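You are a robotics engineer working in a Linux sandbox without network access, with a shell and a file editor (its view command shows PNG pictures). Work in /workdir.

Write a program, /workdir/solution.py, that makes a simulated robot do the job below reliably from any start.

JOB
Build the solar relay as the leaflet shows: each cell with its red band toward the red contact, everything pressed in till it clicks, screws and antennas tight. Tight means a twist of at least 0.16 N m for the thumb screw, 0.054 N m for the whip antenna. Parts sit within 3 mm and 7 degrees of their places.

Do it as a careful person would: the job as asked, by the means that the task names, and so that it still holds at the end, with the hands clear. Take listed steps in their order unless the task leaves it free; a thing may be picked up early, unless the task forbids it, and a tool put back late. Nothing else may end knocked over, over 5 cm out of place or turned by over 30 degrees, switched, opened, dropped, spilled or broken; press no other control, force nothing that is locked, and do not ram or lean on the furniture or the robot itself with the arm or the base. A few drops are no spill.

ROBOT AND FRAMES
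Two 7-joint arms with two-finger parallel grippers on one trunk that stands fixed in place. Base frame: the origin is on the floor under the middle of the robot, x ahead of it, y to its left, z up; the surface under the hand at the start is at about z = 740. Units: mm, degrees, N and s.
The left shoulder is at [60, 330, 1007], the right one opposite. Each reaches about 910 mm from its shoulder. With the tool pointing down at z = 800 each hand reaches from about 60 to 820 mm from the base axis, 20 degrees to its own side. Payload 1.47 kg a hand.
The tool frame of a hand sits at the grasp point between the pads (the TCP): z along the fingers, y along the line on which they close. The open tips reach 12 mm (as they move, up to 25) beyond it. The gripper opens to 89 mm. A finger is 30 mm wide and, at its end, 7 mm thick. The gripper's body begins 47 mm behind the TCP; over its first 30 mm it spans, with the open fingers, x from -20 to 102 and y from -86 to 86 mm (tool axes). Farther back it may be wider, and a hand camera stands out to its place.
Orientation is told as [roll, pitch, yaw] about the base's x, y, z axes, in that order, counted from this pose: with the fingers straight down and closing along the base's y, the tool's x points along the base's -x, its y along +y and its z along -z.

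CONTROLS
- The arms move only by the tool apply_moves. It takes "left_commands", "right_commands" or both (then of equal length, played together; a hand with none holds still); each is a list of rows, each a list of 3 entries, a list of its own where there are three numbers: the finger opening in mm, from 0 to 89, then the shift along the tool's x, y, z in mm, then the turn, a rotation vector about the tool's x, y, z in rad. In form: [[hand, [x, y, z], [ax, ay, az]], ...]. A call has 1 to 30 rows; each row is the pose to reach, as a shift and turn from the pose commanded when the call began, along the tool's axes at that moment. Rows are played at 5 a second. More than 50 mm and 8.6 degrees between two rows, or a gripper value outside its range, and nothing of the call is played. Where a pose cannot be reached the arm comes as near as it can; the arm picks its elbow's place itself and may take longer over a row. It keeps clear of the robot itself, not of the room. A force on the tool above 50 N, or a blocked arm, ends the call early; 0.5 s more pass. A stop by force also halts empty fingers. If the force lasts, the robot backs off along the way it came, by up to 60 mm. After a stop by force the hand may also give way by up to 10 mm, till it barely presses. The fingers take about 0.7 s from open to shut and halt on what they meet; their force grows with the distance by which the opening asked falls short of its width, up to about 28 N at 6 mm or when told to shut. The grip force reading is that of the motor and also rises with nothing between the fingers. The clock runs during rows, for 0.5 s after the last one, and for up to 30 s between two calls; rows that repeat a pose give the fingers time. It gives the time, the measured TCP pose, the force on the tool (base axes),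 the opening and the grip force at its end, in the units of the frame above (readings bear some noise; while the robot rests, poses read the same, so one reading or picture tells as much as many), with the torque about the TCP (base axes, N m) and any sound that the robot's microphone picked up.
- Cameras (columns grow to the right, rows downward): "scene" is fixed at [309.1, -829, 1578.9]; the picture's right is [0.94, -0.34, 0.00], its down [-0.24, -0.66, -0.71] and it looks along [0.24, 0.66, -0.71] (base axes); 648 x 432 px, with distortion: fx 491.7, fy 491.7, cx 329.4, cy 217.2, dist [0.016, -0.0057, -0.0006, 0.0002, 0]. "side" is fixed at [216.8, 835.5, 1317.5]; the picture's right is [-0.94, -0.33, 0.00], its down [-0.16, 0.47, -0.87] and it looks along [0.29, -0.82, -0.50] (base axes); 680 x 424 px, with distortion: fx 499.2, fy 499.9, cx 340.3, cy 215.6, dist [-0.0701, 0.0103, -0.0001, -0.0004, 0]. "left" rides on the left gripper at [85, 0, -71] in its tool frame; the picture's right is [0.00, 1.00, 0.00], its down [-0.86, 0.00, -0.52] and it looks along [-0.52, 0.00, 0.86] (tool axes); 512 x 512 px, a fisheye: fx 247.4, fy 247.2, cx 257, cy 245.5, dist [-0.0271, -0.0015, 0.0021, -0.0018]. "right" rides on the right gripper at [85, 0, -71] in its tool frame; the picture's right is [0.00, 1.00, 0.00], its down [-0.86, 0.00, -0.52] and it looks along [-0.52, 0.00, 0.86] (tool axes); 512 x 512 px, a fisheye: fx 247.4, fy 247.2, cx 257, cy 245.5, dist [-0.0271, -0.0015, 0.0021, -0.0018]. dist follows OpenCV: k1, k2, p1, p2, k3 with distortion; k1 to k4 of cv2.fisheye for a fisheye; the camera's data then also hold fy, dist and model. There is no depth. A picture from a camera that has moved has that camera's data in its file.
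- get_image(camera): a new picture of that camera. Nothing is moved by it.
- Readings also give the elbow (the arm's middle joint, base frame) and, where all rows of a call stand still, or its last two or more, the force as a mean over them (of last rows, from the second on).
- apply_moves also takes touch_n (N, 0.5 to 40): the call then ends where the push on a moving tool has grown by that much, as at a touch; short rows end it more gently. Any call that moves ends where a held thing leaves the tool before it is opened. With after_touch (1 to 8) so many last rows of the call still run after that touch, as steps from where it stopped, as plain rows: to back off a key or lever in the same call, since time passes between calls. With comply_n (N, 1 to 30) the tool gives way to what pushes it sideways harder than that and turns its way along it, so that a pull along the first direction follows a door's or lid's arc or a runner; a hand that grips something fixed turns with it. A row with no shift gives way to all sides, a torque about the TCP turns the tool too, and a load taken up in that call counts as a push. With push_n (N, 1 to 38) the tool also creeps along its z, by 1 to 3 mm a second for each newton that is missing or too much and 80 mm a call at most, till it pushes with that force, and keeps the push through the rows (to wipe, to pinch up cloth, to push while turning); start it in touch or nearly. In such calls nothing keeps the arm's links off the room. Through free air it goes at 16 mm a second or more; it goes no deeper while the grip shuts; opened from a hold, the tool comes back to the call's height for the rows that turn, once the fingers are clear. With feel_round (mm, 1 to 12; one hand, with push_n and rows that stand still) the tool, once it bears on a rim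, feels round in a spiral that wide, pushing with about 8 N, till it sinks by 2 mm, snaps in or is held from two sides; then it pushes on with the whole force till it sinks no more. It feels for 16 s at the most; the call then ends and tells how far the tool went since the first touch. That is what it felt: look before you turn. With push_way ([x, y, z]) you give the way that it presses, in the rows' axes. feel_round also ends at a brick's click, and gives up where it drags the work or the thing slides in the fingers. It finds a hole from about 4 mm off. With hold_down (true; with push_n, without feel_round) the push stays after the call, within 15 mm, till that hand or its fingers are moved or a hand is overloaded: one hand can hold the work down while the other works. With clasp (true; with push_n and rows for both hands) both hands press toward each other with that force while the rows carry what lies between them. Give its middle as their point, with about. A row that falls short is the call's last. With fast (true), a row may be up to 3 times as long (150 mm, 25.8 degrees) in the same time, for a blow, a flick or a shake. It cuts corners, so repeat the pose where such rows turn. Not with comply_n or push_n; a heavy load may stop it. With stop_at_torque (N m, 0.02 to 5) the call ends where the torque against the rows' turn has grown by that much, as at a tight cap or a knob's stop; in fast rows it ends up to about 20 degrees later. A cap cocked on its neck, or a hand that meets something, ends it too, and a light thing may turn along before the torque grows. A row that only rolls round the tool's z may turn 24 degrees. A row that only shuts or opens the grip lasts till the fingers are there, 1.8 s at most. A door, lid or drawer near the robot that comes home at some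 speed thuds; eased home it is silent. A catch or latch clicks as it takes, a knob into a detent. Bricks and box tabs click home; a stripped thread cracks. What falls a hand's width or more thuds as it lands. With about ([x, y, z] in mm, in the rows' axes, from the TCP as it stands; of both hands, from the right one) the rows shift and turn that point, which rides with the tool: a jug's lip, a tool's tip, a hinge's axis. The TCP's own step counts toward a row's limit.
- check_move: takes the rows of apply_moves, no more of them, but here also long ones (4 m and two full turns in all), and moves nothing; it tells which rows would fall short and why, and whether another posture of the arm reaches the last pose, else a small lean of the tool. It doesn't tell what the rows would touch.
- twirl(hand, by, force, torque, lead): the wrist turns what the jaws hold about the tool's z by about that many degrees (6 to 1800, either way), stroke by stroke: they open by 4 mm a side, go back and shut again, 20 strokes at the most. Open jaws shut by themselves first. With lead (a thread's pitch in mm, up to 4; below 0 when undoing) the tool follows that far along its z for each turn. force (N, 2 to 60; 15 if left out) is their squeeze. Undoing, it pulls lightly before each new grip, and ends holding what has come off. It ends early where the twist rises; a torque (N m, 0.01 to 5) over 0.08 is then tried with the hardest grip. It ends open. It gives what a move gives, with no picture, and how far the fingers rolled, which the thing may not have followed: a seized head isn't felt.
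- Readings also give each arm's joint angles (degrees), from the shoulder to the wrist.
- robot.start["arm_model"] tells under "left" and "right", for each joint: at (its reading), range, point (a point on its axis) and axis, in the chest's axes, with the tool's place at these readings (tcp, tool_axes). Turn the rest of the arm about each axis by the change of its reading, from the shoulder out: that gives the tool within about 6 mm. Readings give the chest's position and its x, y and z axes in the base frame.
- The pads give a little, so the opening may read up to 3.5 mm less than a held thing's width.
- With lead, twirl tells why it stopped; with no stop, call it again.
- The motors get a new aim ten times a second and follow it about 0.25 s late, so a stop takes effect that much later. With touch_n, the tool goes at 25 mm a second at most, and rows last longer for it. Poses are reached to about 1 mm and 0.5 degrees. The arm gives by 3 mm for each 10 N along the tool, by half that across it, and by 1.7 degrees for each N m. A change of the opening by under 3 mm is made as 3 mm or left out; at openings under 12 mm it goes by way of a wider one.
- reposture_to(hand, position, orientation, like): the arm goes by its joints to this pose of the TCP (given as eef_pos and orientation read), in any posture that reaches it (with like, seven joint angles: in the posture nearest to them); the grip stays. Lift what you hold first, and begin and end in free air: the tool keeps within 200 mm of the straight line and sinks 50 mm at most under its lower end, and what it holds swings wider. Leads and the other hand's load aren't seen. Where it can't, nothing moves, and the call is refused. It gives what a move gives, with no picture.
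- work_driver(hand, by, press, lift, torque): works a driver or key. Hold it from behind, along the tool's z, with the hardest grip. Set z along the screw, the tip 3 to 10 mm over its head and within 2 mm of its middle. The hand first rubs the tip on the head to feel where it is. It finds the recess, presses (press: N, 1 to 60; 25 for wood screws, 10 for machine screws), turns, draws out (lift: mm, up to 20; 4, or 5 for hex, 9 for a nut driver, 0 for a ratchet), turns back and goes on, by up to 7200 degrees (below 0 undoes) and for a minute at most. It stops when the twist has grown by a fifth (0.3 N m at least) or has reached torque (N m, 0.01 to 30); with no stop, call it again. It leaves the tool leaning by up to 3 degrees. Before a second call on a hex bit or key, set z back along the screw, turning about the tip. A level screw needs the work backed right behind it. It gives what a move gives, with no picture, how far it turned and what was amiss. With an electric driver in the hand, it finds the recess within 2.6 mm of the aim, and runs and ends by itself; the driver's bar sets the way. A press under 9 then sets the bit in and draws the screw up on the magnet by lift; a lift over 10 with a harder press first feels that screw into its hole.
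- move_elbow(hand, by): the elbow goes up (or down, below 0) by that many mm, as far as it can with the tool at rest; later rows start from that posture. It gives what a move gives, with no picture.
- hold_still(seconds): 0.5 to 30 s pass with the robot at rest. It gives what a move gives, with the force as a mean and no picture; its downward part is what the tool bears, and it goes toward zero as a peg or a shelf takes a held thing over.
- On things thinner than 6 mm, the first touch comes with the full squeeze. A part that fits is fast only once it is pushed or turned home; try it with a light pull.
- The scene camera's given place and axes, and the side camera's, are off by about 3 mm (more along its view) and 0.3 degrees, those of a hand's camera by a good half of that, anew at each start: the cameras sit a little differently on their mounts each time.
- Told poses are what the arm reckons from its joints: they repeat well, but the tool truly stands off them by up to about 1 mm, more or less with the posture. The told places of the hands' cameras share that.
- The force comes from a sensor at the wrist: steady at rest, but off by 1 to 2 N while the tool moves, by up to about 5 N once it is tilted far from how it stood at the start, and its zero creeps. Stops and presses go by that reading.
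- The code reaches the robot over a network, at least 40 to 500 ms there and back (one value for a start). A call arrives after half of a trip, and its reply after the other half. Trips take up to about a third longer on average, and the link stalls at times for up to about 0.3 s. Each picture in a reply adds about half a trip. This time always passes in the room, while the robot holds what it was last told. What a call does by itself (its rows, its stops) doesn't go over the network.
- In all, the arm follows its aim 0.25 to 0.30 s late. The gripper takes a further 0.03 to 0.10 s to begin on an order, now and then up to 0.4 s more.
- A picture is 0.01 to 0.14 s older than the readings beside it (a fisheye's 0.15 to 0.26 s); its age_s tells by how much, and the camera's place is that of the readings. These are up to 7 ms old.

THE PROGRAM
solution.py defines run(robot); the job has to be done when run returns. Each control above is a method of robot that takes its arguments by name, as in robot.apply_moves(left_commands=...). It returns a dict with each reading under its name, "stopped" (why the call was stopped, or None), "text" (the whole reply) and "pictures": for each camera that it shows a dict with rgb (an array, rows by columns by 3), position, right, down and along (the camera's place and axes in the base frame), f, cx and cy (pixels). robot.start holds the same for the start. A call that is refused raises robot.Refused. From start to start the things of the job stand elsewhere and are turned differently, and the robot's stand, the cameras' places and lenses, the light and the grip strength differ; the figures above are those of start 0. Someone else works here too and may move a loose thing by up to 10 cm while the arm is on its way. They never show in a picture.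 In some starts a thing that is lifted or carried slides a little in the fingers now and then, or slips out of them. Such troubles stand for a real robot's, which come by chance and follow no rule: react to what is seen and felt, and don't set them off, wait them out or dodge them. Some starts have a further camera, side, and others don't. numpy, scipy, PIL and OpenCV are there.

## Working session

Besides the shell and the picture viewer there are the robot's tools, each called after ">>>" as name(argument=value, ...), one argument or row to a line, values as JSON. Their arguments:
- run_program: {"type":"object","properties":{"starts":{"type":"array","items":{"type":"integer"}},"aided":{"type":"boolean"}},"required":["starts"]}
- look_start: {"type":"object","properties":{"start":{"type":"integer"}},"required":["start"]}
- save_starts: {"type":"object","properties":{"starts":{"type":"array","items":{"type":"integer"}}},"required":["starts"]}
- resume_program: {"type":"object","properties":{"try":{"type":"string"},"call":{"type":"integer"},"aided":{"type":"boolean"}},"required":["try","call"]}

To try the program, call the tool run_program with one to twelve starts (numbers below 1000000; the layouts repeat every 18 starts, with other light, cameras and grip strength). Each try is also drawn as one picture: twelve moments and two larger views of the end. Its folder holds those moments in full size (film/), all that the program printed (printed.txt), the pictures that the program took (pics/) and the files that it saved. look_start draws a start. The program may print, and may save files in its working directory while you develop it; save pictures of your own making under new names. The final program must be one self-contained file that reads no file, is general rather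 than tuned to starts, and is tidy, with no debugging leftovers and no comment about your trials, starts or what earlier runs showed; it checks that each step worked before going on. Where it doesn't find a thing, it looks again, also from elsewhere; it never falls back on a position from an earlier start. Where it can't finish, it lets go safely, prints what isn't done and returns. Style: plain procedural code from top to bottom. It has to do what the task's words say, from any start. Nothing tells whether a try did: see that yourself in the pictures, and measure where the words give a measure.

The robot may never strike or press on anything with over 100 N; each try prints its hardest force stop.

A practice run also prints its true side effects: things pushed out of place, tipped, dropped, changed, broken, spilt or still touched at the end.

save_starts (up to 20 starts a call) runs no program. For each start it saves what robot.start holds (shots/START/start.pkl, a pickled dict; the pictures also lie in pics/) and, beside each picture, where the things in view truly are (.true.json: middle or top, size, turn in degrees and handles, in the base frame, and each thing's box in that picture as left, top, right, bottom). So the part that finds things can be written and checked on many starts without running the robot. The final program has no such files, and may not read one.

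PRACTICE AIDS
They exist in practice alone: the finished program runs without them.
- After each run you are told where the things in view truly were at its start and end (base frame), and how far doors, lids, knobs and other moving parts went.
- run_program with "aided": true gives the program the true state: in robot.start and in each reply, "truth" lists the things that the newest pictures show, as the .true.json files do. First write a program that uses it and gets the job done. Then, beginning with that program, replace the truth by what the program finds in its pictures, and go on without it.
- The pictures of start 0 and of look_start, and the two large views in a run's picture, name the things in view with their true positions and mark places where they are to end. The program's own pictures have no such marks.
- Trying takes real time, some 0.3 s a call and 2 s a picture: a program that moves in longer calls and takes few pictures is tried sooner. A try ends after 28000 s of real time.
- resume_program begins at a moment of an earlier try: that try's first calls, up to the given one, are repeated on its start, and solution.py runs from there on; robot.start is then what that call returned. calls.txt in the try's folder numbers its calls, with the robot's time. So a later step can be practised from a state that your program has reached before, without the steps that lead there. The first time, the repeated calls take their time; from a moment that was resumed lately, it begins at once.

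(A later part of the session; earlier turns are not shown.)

```bash
cd /workdir && cat src/70_steps.py src/80_job.py
```

```text
# ---------------------------------------------------------------- handling parts

def along(pose, way, length):
    return shift(*(length * way)) @ pose


def press(hand, newtons, way=-UP, **options):
    move(hand, tool(hand), rest=6, push_n=float(newtons), push_way=(way @ tool(hand)[:3, :3]).tolist(), **options)


def bear(hand, newtons):
    """Pushes straight down with that force. The arm gives outward as well as up, so it has to creep along a slant."""
    outward = (tool(hand)[:3, 3] - STATE["arms"][hand]["point"][0]) * [1, 1, 0]
    slant = np.outer(unit(outward), UP) * (0.78 - np.linalg.norm(outward) / 1800)
    creep = (np.eye(3) + slant + slant.T) @ (newtons * UP - force(hand))
    sideways = creep[:2] / creep[2]
    way = unit(np.r_[sideways / max(1, np.linalg.norm(sideways) / 0.75), 1])
    press(hand, np.clip((newtons * UP + STATE["tare"][hand]) @ way, 1, 38), -way)


def ease(hand):
    if force(hand)[2] > 5:
        bear(hand, 0)


def clicked():
    return "snap" in STATE["heard"] or "click" in STATE["heard"]


def touch_down(hand, goal):
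    """Sinks from free air till the hand, or what it holds, meets something; tells whether it did."""
    tare(hand)
    return bool(move(hand, goal, step=2, touch_n=2)["stopped"]) or force(hand)[2] > 1.5 or clicked()


def close_on(thing, grip, pose, way):
    """Brings the open fingers round a part along a way, and shuts them."""
    hand, goal = grip["hand"], pose @ grip["pose"]
    settle(hand, along(goal, way, -14))
    tare(hand)
    move(hand, goal, step=3, touch_n=4)
    if (goal[:3, 3] - tool(hand)[:3, 3]) @ way > 3 + grip["slack"]:
        glide(hand, along(goal, way, -30), step=10)
        raise Trouble(f"the fingers met something on their way to the {thing['kind']}")
    set_grip(hand, 0)
    width = opening(hand)
    if width < 2 or not grip["rough"] and abs(width - grip["width"]) > 4:
        set_grip(hand, grip["width"] + grip["gap"])
        glide(hand, along(goal, way, -30), step=10)
        if width < 2 and thing["hand"] is None:
            thing["misses"].append(middle(thing))
            lose(thing, "is not between the fingers")
        raise Trouble(f"the fingers missed the {thing['kind']}")
    off = untwist(inverse(tool(hand)) @ goal) * [1, 0, 1, 0, 1, 0]
    thing.update(hand=hand, width=width, hold=twist(off) @ inverse(grip["pose"]))


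def side_view(hand, pose, length=65):
    """A tool pose near the given one, from which the camera sees the same spot from elsewhere."""
    steps = [-length * unit(pose[:3, 0] * [1, 1, 0]), length * pose[:3, 1], -length * pose[:3, 1], -40 * pose[:3, 2], 10 * UP]
    poses = np.array([shift(*(step * [1, 1, 0] + 28 * UP)) @ pose for step in steps])
    maps, points = relief(standing()), travel_points(hand)
    for each, cost in zip(poses, reach_costs(hand, poses, maps)):
        if np.isfinite(cost) and headroom(maps[1], between(pose, each, 10), points).min() > 4:
            return each
    return pose


def lift_out(hand, rise):
    """Lifts the hand. If what it holds is fast to something heavy, that is set down again and let go."""
    start, thing = tool(hand), held(hand)
    move(hand, lifted(start, rise), step=8)
    if thing is not None and force(hand)[2] < -2.4:
        move(hand, lifted(start, 1), step=4)
        let_go(thing, start @ thing["hold"])
        lose(thing, "is stuck")


def fetch(thing, grip, views):
    """Picks a part up, unless a close look shows that it lies otherwise than the grasp was planned for.
    The new views are added to those from earlier approaches."""
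    hand, planned = grip["hand"], thing["pose"] @ grip["spin"]
    thing["pose"], aim = planned, planned @ grip["pose"]
    way = unit(aim[2, 1] * aim[:3, 1] - UP)
    STATE["failed"].append(aim)
    set_grip(hand, grip["width"] + grip["gap"])
    travel(hand, side_view(hand, along(aim, way, -40)))
    views.append(look(hand))
    glide(hand, along(aim, way, -40))
    views.append(look(hand))
    refit_neighbours(thing, views[-2:])
    thing["pose"] = grounded(thing, locate(thing, views))
    goal, maps = (thing["pose"] @ grip["pose"])[None], relief(standing(thing))
    length, angle = apart(aim, goal[0])
    room = crowding(maps, lifted(goal, 0.7 + grip["slack"]), grip["width"], grip["gap"])
    if length > 8 or angle > 12 or np.isinf(room + postures(hand, goal)[1]):
        if len(views) < 6 or math.dist(middle(thing), carry(planned, model(thing)["middle"])) > 6:
            STATE["failed"].pop()
            return False
        thing["pose"] = planned
    close_on(thing, grip, thing["pose"], way)
    lift_out(hand, 22)
    STATE["failed"].pop()
    return True


def hand_over(thing, grip):
    giver, taker, width = thing["hand"], grip["hand"], thing["width"]
    thing["hold"] = thing["hold"] @ grip["spin"]
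    travel(giver, meeting(thing, grip) @ inverse(thing["hold"]))
    set_grip(taker, grip["width"] + grip["gap"])
    STATE["aside"][taker] = False
    pose = tool(giver) @ thing["hold"]
    go_over(taker, pose @ grip["pose"] @ shift(-30, 0, -60))
    views = [look(taker)]
    glide(taker, pose @ grip["pose"] @ shift(z=-25), step=20)
    views.append(look(taker))
    check_load(giver)
    seen = locate_held(thing, views)
    close_on(thing, grip, seen, (seen @ grip["pose"])[:3, 2])
    set_grip(giver, width + 12)
    glide(giver, tool(giver) @ shift(z=-60), step=20)
    park(giver)


def let_go(thing, pose, gap=7):
    """Takes the load off the fingers, opens them and lifts them clear."""
    hand = thing["hand"]
    ease(hand)
    thing.update(hand=None, pose=pose)
    for _ in range(3):
        set_grip(hand, thing["width"] + gap)
        if opening(hand) > thing["width"] + 2.5:
            break
        move(hand, lifted(tool(hand), 1.5))
    rise = carry(pose, model(thing)["corners"])[:, 2].max() - carry(tool(hand), [0, 0, tips(opening(hand))])[2]
    move(hand, lifted(tool(hand), max(rise, 0) + 22), step=12)


def put(thing, stop):
    """Sets a held part down on the table."""
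    hand = thing["hand"]
    travel(hand, lifted(stop @ inverse(thing["hold"]), 25))
    check_hold(thing, look(hand))
    goal = stop @ inverse(thing["hold"])
    glide(hand, lifted(goal, 8), step=12)
    touch_down(hand, lifted(goal, -4))
    let_go(thing, stop, 12)


def lay_down(thing):
    """Sets a held part down in the open, the same way up as it is held."""
    hand, maps = thing["hand"], relief(standing())
    pose = tool(hand) @ thing["hold"]
    low = min(carry(pose, model(thing)["corners"])[:, 2].min(), carry(tool(hand), travel_points(hand))[:, 2].min() - 1)
    stops = np.array([shift(x, y, TABLE - low) @ turn("z", yaw) @ shift(*-carry(pose, model(thing)["middle"])[:2]) @ pose
                      for x, y in free_spots(maps, model(thing)["radius"]) for yaw in range(0, 360, 30)]).reshape(-1, 4, 4)
    goals = stops @ inverse(thing["hold"])
    costs = reach_costs(hand, goals, maps) + crowding(maps, goals, thing["width"], 12) + np.arange(len(goals)) / 30
    if np.isinf(costs.min(initial=np.inf)):
        raise Trouble(f"there is no room to set the {thing['kind']} down")
    goal = goals[costs.argmin()]
    travel(hand, lifted(goal, 15))
    touch_down(hand, lifted(goal, -6))
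    let_go(thing, stops[costs.argmin()], 12)


def take_up(thing, seat):
    """Gets a part into the hand that is to fit it; gives the seat as it is spun for that."""
    views = []
    for _ in range(8):
        goal = where(STATE["things"]["case0"]) @ seat
        thing["pose"] = grounded(thing, where(thing))
        plan = plan_carry(thing, goal)
        if not fetch(thing, plan["first"], views):
            continue
        views = []
        if "turned" in plan:
            if plan["second"]:
                hand_over(thing, plan["second"])
            return seat @ plan["turned"]
        if "stop" in plan:
            put(thing, plan["stop"])
        else:
            lay_down(thing)
        thing.update(last=thing["pose"], pose=thing["pose"] if "stop" in plan else None)
    raise Trouble(f"the {thing['kind']} does not come to lie well")


def line_up(thing, seat):
    """Brings a held part to just over its seat; gives the tool's pose with the part home."""
    hand, case = thing["hand"], STATE["things"]["case0"]
    rise = -headroom(relief([case])[1], case["pose"] @ seat, model(thing)["edges"][:, :3])[0]
    views = []
    for _ in range(2):
        goal = lifted(case["pose"] @ seat @ inverse(thing["hold"]), rise + 6)
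        if views:
            go_over(hand, goal)
        else:
            travel(hand, side_view(hand, lifted(goal, 15), 30 + 0.7 * model(thing)["radius"]))
        views.append(look(hand))
        check_load(hand)
        check_hold(thing, views[-1])
        locate_case(views)
    goal = case["pose"] @ seat @ inverse(thing["hold"])
    settle(hand, lifted(goal, rise + 3))
    return goal


# ---------------------------------------------------------------- fitting parts

TWISTS = dict(screw=0.21, antenna=0.075)
TURNING_GRIPS = dict(screw=(41, 23), antenna=(66, 9.5))
LOOSE_FITS = ("capsule", "lid")
MOUTHS = dict(cell=15, capsule=6, keeper=5, lid=2.8, screw=10, panel=7, vent=4, antenna=3)


def height(hand, goal):
    return tool(hand)[2, 3] - goal[2, 3]


def enter(thing, goal):
    """Feels a part into the mouth of its seat. It is in once it is nearer to home than the rim would let it be;
    a plug that meets its spring at the rim is in once it sinks under a push."""
    hand, newtons = thing["hand"], 5 if thing["kind"] in TWISTS else 12
    STATE["heard"] = ""
    if not touch_down(hand, lifted(goal, -3)) and thing["kind"] not in LOOSE_FITS:
        return False
    mouth = MOUTHS.get(thing["kind"], height(hand, goal) - 1.2)

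    def inside():
        return clicked() or height(hand, goal) < mouth

    if not inside():
        bear(hand, newtons)
    felt = False
    for _ in range(6):
        if inside():
            break
        before = height(hand, goal)
        press(hand, newtons, comply_n=1.5)
        if height(hand, goal) > before - 1 and not inside():
            if felt:
                break
            felt = True
            press(hand, newtons, feel_round=3.5)
    return inside()


def insert(thing, seat):
    """Starts a held part in its seat; gives the tool's pose with the part home."""
    goal = line_up(thing, seat)
    thing["seat"] = goal @ thing["hold"]
    if not enter(thing, goal):
        ease(thing["hand"])
        raise Trouble(f"the {thing['name']} does not find its seat")
    return goal


def press_top(thing, hand):
    """Presses a part home with the shut fingers."""
    top = np.r_[middle(thing)[:2], carry(thing["pose"], model(thing)["corners"])[:, 2].max()]
    set_grip(hand, 0)
    goal = shift(*top - carry(tool(hand), [0, 0, tips(0)])) @ tool(hand)
    settle(hand, lifted(goal, 16))
    touch_down(hand, lifted(goal, -2))
    for newtons in (12, 24, 34, 44):
        if not clicked() and height(hand, goal) > -2:
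            bear(hand, newtons)
    left = height(hand, goal)
    ease(hand)
    glide(hand, lifted(goal, 30), step=12)
    if not clicked() and abs(left) > 1.2:
        lose(thing, "does not go home")


def push_in(thing, seat, goal):
    """Pushes a part home that has entered its seat; gives the hand that is over it in the end."""
    hand, case, loose = thing["hand"], STATE["things"]["case0"], thing["kind"] in LOOSE_FITS
    for newtons in (8,) if loose else (20, 28, 36, 43):
        if not clicked() and height(hand, goal) > -4:
            bear(hand, newtons)
    ease(hand)
    case["pose"] = shift(*(tool(hand) - goal)[:2, 3]) @ case["pose"]
    let_go(thing, case["pose"] @ seat)
    if not loose and not clicked():
        press_top(thing, hand)
    return hand


def grip_along(thing, pose):
    """Takes a new grip on a part that stands in its thread, so that the wrist turns about the part's axis.
    Gives the hand that has it."""
    hand, (level, width) = thing["hand"], TURNING_GRIPS[thing["kind"]]
    nose = heading(tool(hand) @ DOWN) - heading(pose)
    grips = np.array([pose @ turn("z", nose + yaw) @ shift(z=level) @ DOWN @ shift(z=-tips(width)) for yaw in range(0, 360, 15)])
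    if thing["kind"] == "antenna" and np.isfinite(postures(hand, grips[:1])[1][0]):
        thing.update(hand=None, pose=pose)
        if apart(tool(hand), grips[0])[1] > 1.5 or math.dist(tool(hand)[:2, 3], grips[0, :2, 3]) > 1.5:
            set_grip(hand, width + 7)
            settle(hand, grips[0])
        return hand
    let_go(thing, pose)
    choices = []
    for side in HANDS:
        joints, costs = postures(side, grips)
        costs += np.abs(joints[:, 6]) / 100 + (side != hand)
        choices.append((costs.min(), side, costs.argmin()))
    _, hand, best = min(choices)
    set_grip(hand, width + 10)
    travel(hand, lifted(grips[best], 40))
    settle(hand, grips[best])
    return hand


def screw_in(thing, seat, goal):
    """Screws a part tight that has entered its seat; gives the hand that is over it in the end."""
    hand, case = thing["hand"], STATE["things"]["case0"]
    press(hand, 4, comply_n=1.5)
    ease(hand)
    locate_case([look(hand)])
    hand = grip_along(thing, lifted(case["pose"] @ seat, np.clip(height(hand, goal), 0, 3)))
    thing["pose"] = case["pose"] @ seat
    for _ in range(5):
        stop = order("twirl", hand=hand, by=1800, force=15, torque=TWISTS[thing["kind"]], lead=0.8)["stopped"] or ""
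        if "torque asked" in stop or "hold nothing" in stop:
            break
    STATE["grip"][hand] = opening(hand)
    glide(hand, lifted(tool(hand), 50), step=12)
    if "torque asked" not in stop:
        lose(thing, "does not get tight")
    return hand


def confirm(thing, hand):
    """Looks whether a part has stayed at its seat; in doubt, from two more sides."""
    poses = np.array([shift(*step) @ thing["pose"] for step in itertools.product(np.arange(-3, 3.1), repeat=3)])

    def shows(views):
        return rate(thing, [evidence(view, thing, thing["pose"]) for view in views], poses).max() > 0.4

    if not shows([look(hand)]) and not shows(look_closely(thing, thing["pose"])):
        lose(thing, "has not stayed at its seat")


def build_in(thing, seat):
    """Makes a part that is home one thing with the case."""
    case, solids = STATE["things"]["case0"], model(STATE["things"]["case0"])["solids"]
    if thing["kind"] == "lid":
        solids = [solid for solid in solids if (np.abs(solid["top"][:, :2]).max(0) > (94, 59)).any()]
    case.update(kind="case with " + thing["name"], parts=case["parts"] + [(thing["kind"], seat)])
    STATE["models"][case["kind"]] = model_of(solids + [moved(solid, seat) for solid in model(thing)["solids"]])
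    del STATE["things"][thing["name"]]


def recover():
    """Takes the hands up out of the work, and has them set down what they hold."""
    for hand in HANDS:
        if not STATE["aside"][hand]:
            lift_out(hand, 30)
    for hand in HANDS:
        thing = held(hand)
        if thing is not None:
            where(STATE["things"]["case0"])
            lay_down(thing)
            thing.update(last=thing["pose"], pose=None)


def fit_part(kind, seat):
    """Fits one part of a kind; tells whether that worked within some tries."""
    for attempt in range(10):
        try:
            if attempt:
                recover()
            thing = next(thing for thing in STATE["things"].values() if thing["kind"] == kind)
            turned = take_up(thing, seat)
            hand = (screw_in if kind in TWISTS else push_in)(thing, turned, insert(thing, turned))
            confirm(thing, hand)
            build_in(thing, seat)
            return True
        except Trouble as trouble:
            print("Trouble:", trouble)
    return False


# ---------------------------------------------------------------- the job

def begin(robot):
    STATE.update(robot=robot, now=dict(robot.start), heard="", things={}, failed=[], grip=dict.fromkeys(HANDS, 89.0),
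                 aside=dict.fromkeys(HANDS, False), tare=dict.fromkeys(HANDS, np.zeros(3)),
                 mounts=dict.fromkeys(HANDS, MOUNT), casts=dict.fromkeys(HANDS, np.ones(3, np.float32)),
                 tables=colour_tables(), models=all_models())
    read_arms(robot.start)


def withdraw():
    """Leaves the hands empty and clear of the work."""
    for _ in range(3):
        try:
            recover()
            for hand in HANDS:
                if not STATE["aside"][hand]:
                    park(hand)
            return
        except Trouble as trouble:
            print("Trouble:", trouble)


def run(robot):
    begin(robot)
    to_do = all_seats()
    try:
        find_everything()
        while to_do and fit_part(*to_do[0]):
            print("Fitted:", to_do.pop(0)[0])
    except Trouble as trouble:
        print("Trouble:", trouble)
    withdraw()
    print("Not done: " + ", ".join(kind for kind, _ in to_do) if to_do else "The relay is built.")
```

```bash
cd /workdir && cat dev.py ex.py ex5.py ed.py off.py t10.py sumr.sh; ls runs | tail -20
```

```text
import pickle, time
RESUME=None
KIND={'relay case':'case','drying capsule':'capsule','relay lid':'lid','radio module':'radio','position module':'position','charger module':'charger','sensor module':'sensor','lithium cell':'cell','fuse':'fuse','cell keeper':'keeper','thumb screw':'screw','vent cap':'vent','solar panel':'panel','whip antenna':'antenna'}
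def truthpose(t):
    k=KIND[t['name']]; m=STATE['models'][k]; R=turn('z',t['yaw'])
    if k=='cell': R=R@turn('x',-90)
    elif t['tilt']>60: R=R@(turn('x',90) if k=='fuse' else turn('y',-90))
    return shift(*t['centre'])@R@shift(*-m['middle'])
def six(T):
    s=untwist(T); return np.r_[s[:3],np.degrees(s[3:])].round(1)
def moved_by(thing,a,b):
    c=shift(*carry(a,model(thing)['middle'])); return six(inverse(c)@b@inverse(a)@c)
def error_of(th):
    if th['name']=='case0': th=dict(th,kind='case')
    c=[t for t in STATE['now'].get('truth') or [] if KIND.get(t['name'])==th['kind']]
    if not c or th['pose'] is None: return ''
    t=min(c,key=lambda t:np.linalg.norm(middle(th)-t['centre'])); P=truthpose(t)
    return f"ERR {short(middle(th)-t['centre'])} {min(apart(th['pose']@s,P)[1] for s in spins(th['kind'])):.0f} tilt {t['tilt']}"
def short(x): return ' '.join(f'{v:.1f}'.replace('-0.0','0.0').removesuffix('.0') for v in x).join('[]') if isinstance(x,(np.ndarray,list)) else f'{x:.2f}' if isinstance(x,float) else str(x)
def note(tag,*a): print('  ',tag,f"#{STATE.get('n')}",*map(short,a))
def odd(r):
    return [l for l in r['text'].split('\n') if not l.startswith(('left_','right_','chest','time','taken','stops so far')) and 'joints allow' not in l]
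def wrap(f):
    old=globals()[f.__name__[1:]]; globals()['old'+f.__name__]=old; globals()[f.__name__[1:]]=lambda *a,**k: f(old,*a,**k)
@wrap
def _order(old,control,**a):
    try: r=old(control,**a)
    except Trouble as e:
        print('     REFUSED',str(e)[:200],short(a.get('like')),'from',*[short(STATE['now'][h+'_joint angles']) for h in HANDS if h==a.get('hand',h)]); raise
    STATE['calls']=STATE.get('calls',0)+1
    ls=[l for l in odd(r) if 'changed by as much as was asked' not in l]
    if ls: print('     >>',control,*[l.replace('; the commanded pose is now the measured one','').replace("the commanded pose now lies on the row's line, as far along as the tool got",'').replace('(the readings are from after the stop)','') for l in ls])
    if control=='twirl': rep(a['hand'],'twirled')
    return r
@wrap
def _swing(old,hand,pose,joints,*a):
    try: old(hand,pose,joints,*a)
    finally:
        if np.abs(joints-STATE['now'][hand+'_joint angles']).max()>25: print('     swing wanted',short(joints),'got',short(STATE['now'][hand+'_joint angles']))
@wrap
def _look(old,hand):
    v=old(hand); n=STATE['n']=STATE.get('n',0)+1
    d={k:x for k,x in v.items() if k not in ('hand','image')}; d['cast']=STATE['casts'][hand]; d['things']=STATE['things']; d['truth']=STATE['now'].get('truth'); d['tag']=STATE.get('tag'); d['built']=STATE.get('built'); d['now']={k:x for k,x in STATE['now'].items() if k.startswith(HANDS)}; d['extra']={k:STATE[k] for k in ('mounts','arms','aside','grip')}
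    v['n']=n; pickle.dump(d,open(f'view{n:03d}.pkl','wb')); return v
@wrap
def _build_in(old,thing,seat):
    STATE['built']=STATE.get('built',[])+[(dict(thing),seat)]; old(thing,seat); STATE['goal']=None
def rep(h,tag='',ref=None):
    ref=STATE.get('goal') if ref is None else ref
    r=STATE['now']; print('  ',tag,short(r[h+'_eef_pos'] if ref is None else tool(h)[:3,3]-ref[:3,3]),'F',short(force(h)),'open',r[h+'_opening'],'t',r['time'])
@wrap
def _press(old,hand,n,way=-UP,**o): old(hand,n,way,**o); rep(hand,f'press {n:.0f} '+' '.join(o))
@wrap
def _touch_down(old,hand,goal): r=old(hand,goal); rep(hand,'touch' if r else 'NO touch',STATE.get('goal') if STATE.get('goal') is not None else goal); return r
@wrap
def _plan_carry(old,th,goal):
    STATE['goal']=None; p=old(th,goal); g=p['first']; STATE['tag']=th['name']
    print(th['name'],g['hand'],f"cost {p['cost']:.1f} lean {lean(th['pose']@g['spin']@g['pose']):.0f} w {g['width']} at {short(middle(th))}",'ROUGH' if g.get('rough') else 'STOP' if 'stop' in p else 'PASS' if p['second'] else '','t',STATE['now']['time'],'call',STATE.get('calls'),f'cpu {time.process_time():.0f}'); return p
@wrap
def _search(old,th,views,*a,**k):
    P,s=old(th,views,*a,**k)
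    if P is None: note('search',th['name'],'nothing')
    else: note('search',th['name'],s,moved_by(th,th['pose'],min(P@spins(th['kind']),key=lambda q:apart(q,th['pose'])[1])) if th['pose'] is not None else carry(P,model(th)['middle']),'up',P[2,:3],error_of(dict(th,pose=P)))
    return P,s
@wrap
def _set_grip(old,hand,w):
    old(hand,w)
    if w==0: STATE['shut']=opening(hand)
@wrap
def _close_on(old,th,grip,pose,way):
    try: old(th,grip,pose,way)
    finally: rep(grip['hand'],f"shut {STATE.get('shut')}",pose@grip['pose'])
@wrap
def _check_hold(old,th,view):
    a=th['hold']; old(th,view); note('hold',moved_by(th,a,th['hold']),error_of(dict(th,pose=view['tool']@th['hold'])))
@wrap
def _locate_held(old,th,views):
    P=old(th,views); note('pass',moved_by(th,th['hold'],inverse(tool(th['hand']))@P),error_of(dict(th,pose=P))); return P
@wrap
def _refit_neighbours(old,th,views):
    a={k:t['pose'] for k,t in STATE['things'].items()}; old(th,views)
    c=[f"{k} {short(moved_by(t,a[k],t['pose'])[[0,1,5]])}" for k,t in STATE['things'].items() if t['pose'] is not a[k] and apart(a[k],t['pose'])[0]>1.5]
    if c: note('near',*c)
@wrap
def _locate_case(old,views):
    c=STATE['things']['case0']; a=c['pose']; old(views); note('case',six(inverse(a)@c['pose']),error_of(c))
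@wrap
def _line_up(old,th,seat):
    goal=old(th,seat); STATE.update(goal=goal,turned=seat); rep(th['hand'],f'over lean {lean(goal):.0f}'); checkpoint(th['name']+'_over'); return goal
@wrap
def _confirm(old,th,hand):
    try: old(th,hand)
    finally: note('seen',error_of(th))
@wrap
def _fit_part(old,kind,seat):
    checkpoint(f"step{len(STATE.get('built',[]))}"); return old(kind,seat)
def checkpoint(tag):
    d={k:v for k,v in STATE.items() if k not in ('robot','now','models','tables')}; d['now']={k:v for k,v in STATE['now'].items() if k not in('pictures',)}
    pickle.dump(d,open(f'check_{STATE.get("calls",0):04d}_{tag}.pkl','wb'))
def rebuild(built):
    for th in STATE['things'].values(): th['parts']=[]; th.setdefault('misses',[])
    case=STATE['things']['case0']; case['kind']='case'
    for th,seat in built or []:
        if 'case with '+th['name'] in STATE['models']: case['kind']='case with '+th['name']; case['parts']=case['parts']+[(th['kind'],seat)]
        else: STATE['things'][th['name']]=th; old_build_in(th,seat)
def restore(robot):
    import base64,zlib
    STATE.update(robot=robot,failed=[],tare=dict.fromkeys(HANDS,np.zeros(3)),tables=colour_tables(),models=all_models()); STATE.update(pickle.loads(zlib.decompress(base64.b64decode(RESUME)))); STATE['heard']=''; STATE['now']={**STATE['now'],**robot.start}
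    rebuild(STATE.get('built'))
def run(robot):
    if RESUME: restore(robot)
    else: begin(robot); find_everything()
    seats=all_seats()
    for number in [n for n in STEPS or range(18) if n>=STATE.get('number',0)]:
        STATE['number']=number
        if not fit_part(*seats[number]): print('FAILED',seats[number][0]); break
    else: print('ALL DONE')
    withdraw(); print('END t',STATE['now']['time'],'cpu',time.process_time())
    print('\n'*3000)
def upset(kind,index):
    th=next(t for t in STATE['things'].values() if t['kind']==kind); case=STATE['things']['case0']
    print('UPSET',kind,index)
    try:
        where(th); best=None
        for spot in free_spots(relief(standing(th)),model(th)['radius'])[:2]:
            for yaw in (0,90,180,270):
                stop=shift(*spot,TABLE)@turn('z',yaw)@rests(kind)[index]
                c=min(best_approaches(h,kind,stop,relief(standing(th)),easy_lean=10,roll=12)[0].min() for h in HANDS)
                if best is None or c<best[0]: best=c,stop
        stop=best[1] if np.isfinite(best[0]) else lifted(best[1],8)
        turned=take_up(th,inverse(case['pose'])@stop); put(th,case['pose']@turned)
        th.update(last=th['pose'],pose=None)
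    except Trouble as e: print('upset failed',e); recover()
    print('UPSET done')
def run(robot):
    begin(robot); find_everything(); seats=all_seats()
    chance=np.random.default_rng(int(robot.start['left_eef_pos'][0]*10))
    ups={int(chance.integers(0,2)):int(chance.choice([3,6,7])),int(chance.integers(2,4)):int(chance.choice([3,6,7])),9:int(chance.choice([1,2])),15:int(chance.choice([1,2]))}
    if chance.random()<.4: ups[14]=1
    for number in range(16):
        STATE['number']=number
        if number in (5,6,7,8,12,13): continue
        if number in ups: upset(seats[number][0],ups[number])
        if not fit_part(*seats[number]): print('FAILED',seats[number][0])
    print('ALL DONE'); withdraw(); print('END t',STATE['now']['time'],'cpu',time.process_time()); print('\n'*3000)
def sub(p,a,b,count=1):
    p=P(p); s=open(p).read(); assert a in s,(p,a); open(p,'w').write(s.replace(a,b) if count==0 else s.replace(a,b,count))
def cut(p,a,b,new):
    p=P(p); s=open(p).read(); i=s.index(a); j=s.index(b,i+1) if b else len(s); open(p,'w').write(s[:i]+new+s[j:])
def P(p):
    import glob
    return glob.glob(f'/workdir/src/{p}_*.py')[0] if isinstance(p,int) else p
import glob,pickle,time,sys
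for f in sorted(glob.glob('/workdir/src/*.py')): exec(compile(open(f).read(),f,'exec'))
import meas; from meas import sheet,save
STATE['tables']=colour_tables(); STATE['failed']=[]
def mk(c,opening=None,gain=1):
    v={k:c[k] for k in ('f','fy','cx','cy','dist')}; v['camera']=meas.campose(c); v['image']=(c['rgb']*gain).astype(np.float32)
    v['tool']=c['tool']; v['opening']=c['opening']; v['hand']=(hand_shape(c['opening']),c['tool']); return v
def draw(view,model,pose,s=4,reach=3,screens=(),size=None,gam=.7):
    f=match_edges(view,model,pose,reach,list(screens))
    c=pixels(view,carry(inverse(view['camera'])@pose,model['corners'])); lo=np.clip(c.min(0)-8,0,500).astype(int); hi=np.clip(c.max(0)+8,10,511).astype(int)
    if size:
        m=(lo+hi)//2; r=max(hi-lo)//2; s=size/(2*r); lo=m-r; hi=m+r
    im=cv2.warpAffine(view['image'],np.array([[s,0,-lo[0]*s],[0,s,-lo[1]*s]],float),(size,size) if size else tuple(((hi-lo)*s).astype(int)),flags=cv2.INTER_CUBIC)
    im=(255*(np.clip(im,0,255)/255)**gam).astype(np.uint8)
    for p,t,w in zip(f['places'],f['targets'],f['weights']):
        a,b=((p-lo)*s*16).astype(int),((t-lo)*s*16).astype(int)
        if w>.1: cv2.line(im,tuple(a),tuple(b),(0,255,0),1,cv2.LINE_AA,4)
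        cv2.circle(im,tuple(a),14,(255,0,255),-1,cv2.LINE_AA,4)
    return im
def dims(views,model,pose,which=None,reach=3,poses=None):
    poses=poses or [pose]*len(views)
    F=[match_edges(v,model,p,reach,[]) for v,p in zip(views,poses)]
    for i,so in enumerate(model['solids']):
        if which and i not in which: continue
        c=np.r_[so['foot'],so['top']]; lo,hi=c.min(0),c.max(0)
        def res(x):
            out=[]
            for f,p in zip(F,poses):
                m=f['solid']==i; t=(f['points'][m]-lo)/(hi-lo)
                if so['flat']: t[:,2]=1
                g={k:f[k][m] for k in ('targets','normals')}; g['view']=f['view']; g['points']=f['points'][m]+(1-t)*x[:3]+t*x[3:]
                out.append(misses(g,inverse(f['view']['camera'])@p))
            return np.concatenate(out)
        w=np.concatenate([f['weights'][f['solid']==i] for f in F])
        if w.sum()<1: continue
        x=adjust(res,w,np.zeros(6),np.full(6,1.5),1.5); x=adjust(res,w,x,np.full(6,1.5),.8); a,b=lo+x[:3],hi+x[3:]
        print(f"{i:2d} {NAMES[so['colour']]:6s} mid {(a+b)[0]/2:6.1f} {(a+b)[1]/2:6.1f} size {(b-a)[0]:5.1f} {(b-a)[1]:5.1f} z {a[2]:5.1f} {b[2]:5.1f} | d {x.round(1)} w {w.sum():.0f}")
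def colours(views,model,pose):
    out={}
    for v in views:
        seen=inverse(v['camera'])@pose; sk=model['skin']; k=np.argmax(SIGHTS@unit(inverse(seen)[:3,3]-model['middle']))
        P=carry(seen,sk['points']); m=(sk['shown'][k]>.3*sk['shown'].max())&~covered(v,P,[v['hand']])
        if not m.any(): continue
        for c,p in zip(sk['colours'][m],sample(v['image'],pixels(v,P[m]))): out.setdefault(c,[]).append(p)
    for c,p in out.items():
        p=np.array(p); p=p[np.argsort(p.sum(1))]; n=len(p)
        print('   ',NAMES[c],n,[p[int(n*a):int(n*b)+1].mean(0).round().astype(int).tolist() for a,b in ((.05,.2),(.4,.6),(.8,.95))],'fit',STATE['tables'][c,bins(p)].mean().round(2))
def allviews(run='006_start0',pat='*'):
    return {f.split('/')[-1][:-4]:mk(meas.L(f.split('/')[-1][:-4],run)) for f in sorted(glob.glob(f'runs/{run}/{pat}.pkl')) if 'fing' not in f}
def seeing(V,P,far=230,n=8):
    out=[]
    for k,v in V.items():
        p=carry(inverse(v['camera']),[P]); u=pixels(v,p)[0]
        if np.linalg.norm(p)<far and np.hypot(*(u-255))<215 and not covered(v,p,[v['hand']])[0]: out.append((np.linalg.norm(p),k))
    return [V[k] for d,k in sorted(out)[:n]]
def study(V,solids,P,lee=[3,3,.01,.01,.01,8],n=6,far=230,size=250):
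    m=model_of(solids,1.5); vs=seeing(V,P[:3,3],far,n+4)
    P,s=fit([(v,m,[]) for v in vs],P,lee); print('pose',P[:3,3].round(2),round(heading(P),1),P[:3,2].round(3),'support',round(s,2),len(vs))
    dims(vs,m,P); colours(vs,m,P)
    ims=[draw(v,m,P,size=size) for v in vs[:n]]
    return ims+[ims[0]*0]*(n-len(ims))
STATE['models']=all_models()
def V(run,n):
    d=pickle.load(open(glob.glob(f'/workdir/runs/{run:03d}_*/view{n:03d}.pkl')[0],'rb')) if isinstance(run,int) else pickle.load(open(f'{run}/view{n:03d}.pkl','rb'))
    d['image']=d['rgb'].astype(np.float32); d['hand']=(hand_shape(d['opening']),d['tool']); d.setdefault('loads',[]); STATE['casts']={d['side']:d['cast']}; balance(d); return d
def crop(v,P,r=60,size=300,gam=.7):
    m=pixels(v,carry(inverse(v['camera']),[P]))[0]; s=size/(2*r); lo=m-r
    im=cv2.warpAffine(v['image'],np.array([[s,0,-lo[0]*s],[0,s,-lo[1]*s]],float),(size,size),flags=cv2.INTER_CUBIC)
    return (255*(np.clip(im,0,255)/255)**gam).astype(np.uint8)
def tagged(im,t): cv2.putText(im,str(t),(3,14),0,.45,(255,255,0),1); return im
exec(open('/workdir/dev.py').read())
def survey_of(s):
    run=glob.glob(f'/workdir/runs/01[01]_start{s}')[0]; M=pickle.load(open(run+'/mounts.pkl','rb')); r=pickle.load(open(run+'/start.pkl','rb'))
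    vs=[V(run,n) for n in range(1,13)]; STATE['casts']={}; STATE['mounts']=M; read_arms(r); STATE['now']=r; STATE['aside']={h:False for h in HANDS}
    for v in vs: v['camera']=v['tool']@M[v['side']]
    for h in HANDS: find_cast(h,[v for v in vs if v['side']==h])
    T={}
    for t in r['truth']+[t for v in vs for t in v['truth']]: T[t['name'],tuple(t['centre'])]=t
    return vs,list(T.values())
LAYOUTS=list(range(15))+[16]
def load(run,s,n):
    "a view with the world as it was then"
    v=V(glob.glob(f'/workdir/runs/{run:03d}_start{s}')[0],n); v['n']=n; STATE['things']=v['things']; STATE['now']=dict(v.get('now') or {},truth=v['truth'])
    for t in v['things'].values(): t.setdefault('misses',[])
    if 'case0' in v['things']: rebuild(v.get('built'))
    return v
def incase(T):
    c=truthpose([t for t in T if t['name']=='relay case'][0])
    for t in T:
        p=carry(inverse(c),t['centre'])
        if abs(p[0])<120 and abs(p[1])<60: print('  ',t['name'],short(p),t['yaw']-heading(c),t['tilt'],t.get('foot_top_z'))
def world(run,s,tag):
    "the state at a checkpoint"
    f=sorted(glob.glob(f'/workdir/runs/{run:03d}_start{s}/check_*_{tag}.pkl'))[0]; STATE.update(pickle.load(open(f,'rb'))); rebuild(STATE.get('built')); return f
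def mapview(c,r=150,size=500):
    m=relief(standing())[0]; i,j=(np.array(c[:2])-MAP_CORNER).astype(int); p=m[max(i-r,0):i+r,j-r:j+r][::-1,::-1]
    return cv2.resize(cv2.applyColorMap(np.clip(22*np.sqrt(p-TABLE),0,255).astype(np.uint8),cv2.COLORMAP_TURBO)[:,:,::-1],(size,size),interpolation=cv2.INTER_NEAREST)
def show(ims,n=None):
    n=n or len(ims); ims=list(ims)+[ims[0]*0]*(-len(ims)%n); cv2.imwrite('/workdir/x.png',np.vstack([np.hstack(ims[i:i+n]) for i in range(0,len(ims),n)])[:,:,::-1])
from off import *
seats=all_seats()
for step in map(int,sys.argv[1:]):
    world(29,20,f'step{step}'); kind,seat=seats[step]
    th=next(t for t in STATE['things'].values() if t['kind']==kind)
    spot=free_spots(relief(standing(th)),model(th)['radius'])[0]
    for k,rest in enumerate(rests(kind)):
        out=[]
        for yaw in (20,):
            th['pose']=shift(*spot,TABLE)@turn('z',yaw)@rest; chainn=''
            for hop in range(5):
                try: p=old_plan_carry(th,STATE['things']['case0']['pose']@seat)
                except Trouble: chainn+=' NONE'; break
                chainn+=f" {p['cost']:.0f}{'R' if p['first']['rough'] else 'S' if 'stop' in p else 'P' if p['second'] else ''}"
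                if 'stop' not in p: break
                th['pose']=p['stop']; chainn+=f"({p['stop'][2,2]:.1f})"
            out.append(chainn)
        print(kind,rest[2,:3].round(1),out,flush=True)
#!/bin/bash
# sumr.sh RUN : troubles of each start
for d in /workdir/runs/$1_start*; do echo "== $(basename $d)"; grep -v '^$' $d/printed.txt | awk '/^[a-z]+[0-9] (left|right)/{cur=$1; if ($0 ~ /ROUGH/ || $4 > 15) print "  plan:",$0} /Trouble|FAILED|ALL DONE|^END|Error|REFUSED|passed its limit|Not done|is built/{print "  [" cur "]",$0} /fingers rolled/{r=r " " $5} END{print "  rolled",r}' | cut -c1-${2:-150} | uniq -c | sed 's/^ *1 //' ; done
028_start13
028_start14
028_start15
028_start5
028_start7
028_start8
029_start17
029_start18
029_start19
029_start20
029_start21
029_start22
029_start27
029_start34
030_start1
030_start16
030_start2
030_start3
030_start4
030_start9
```

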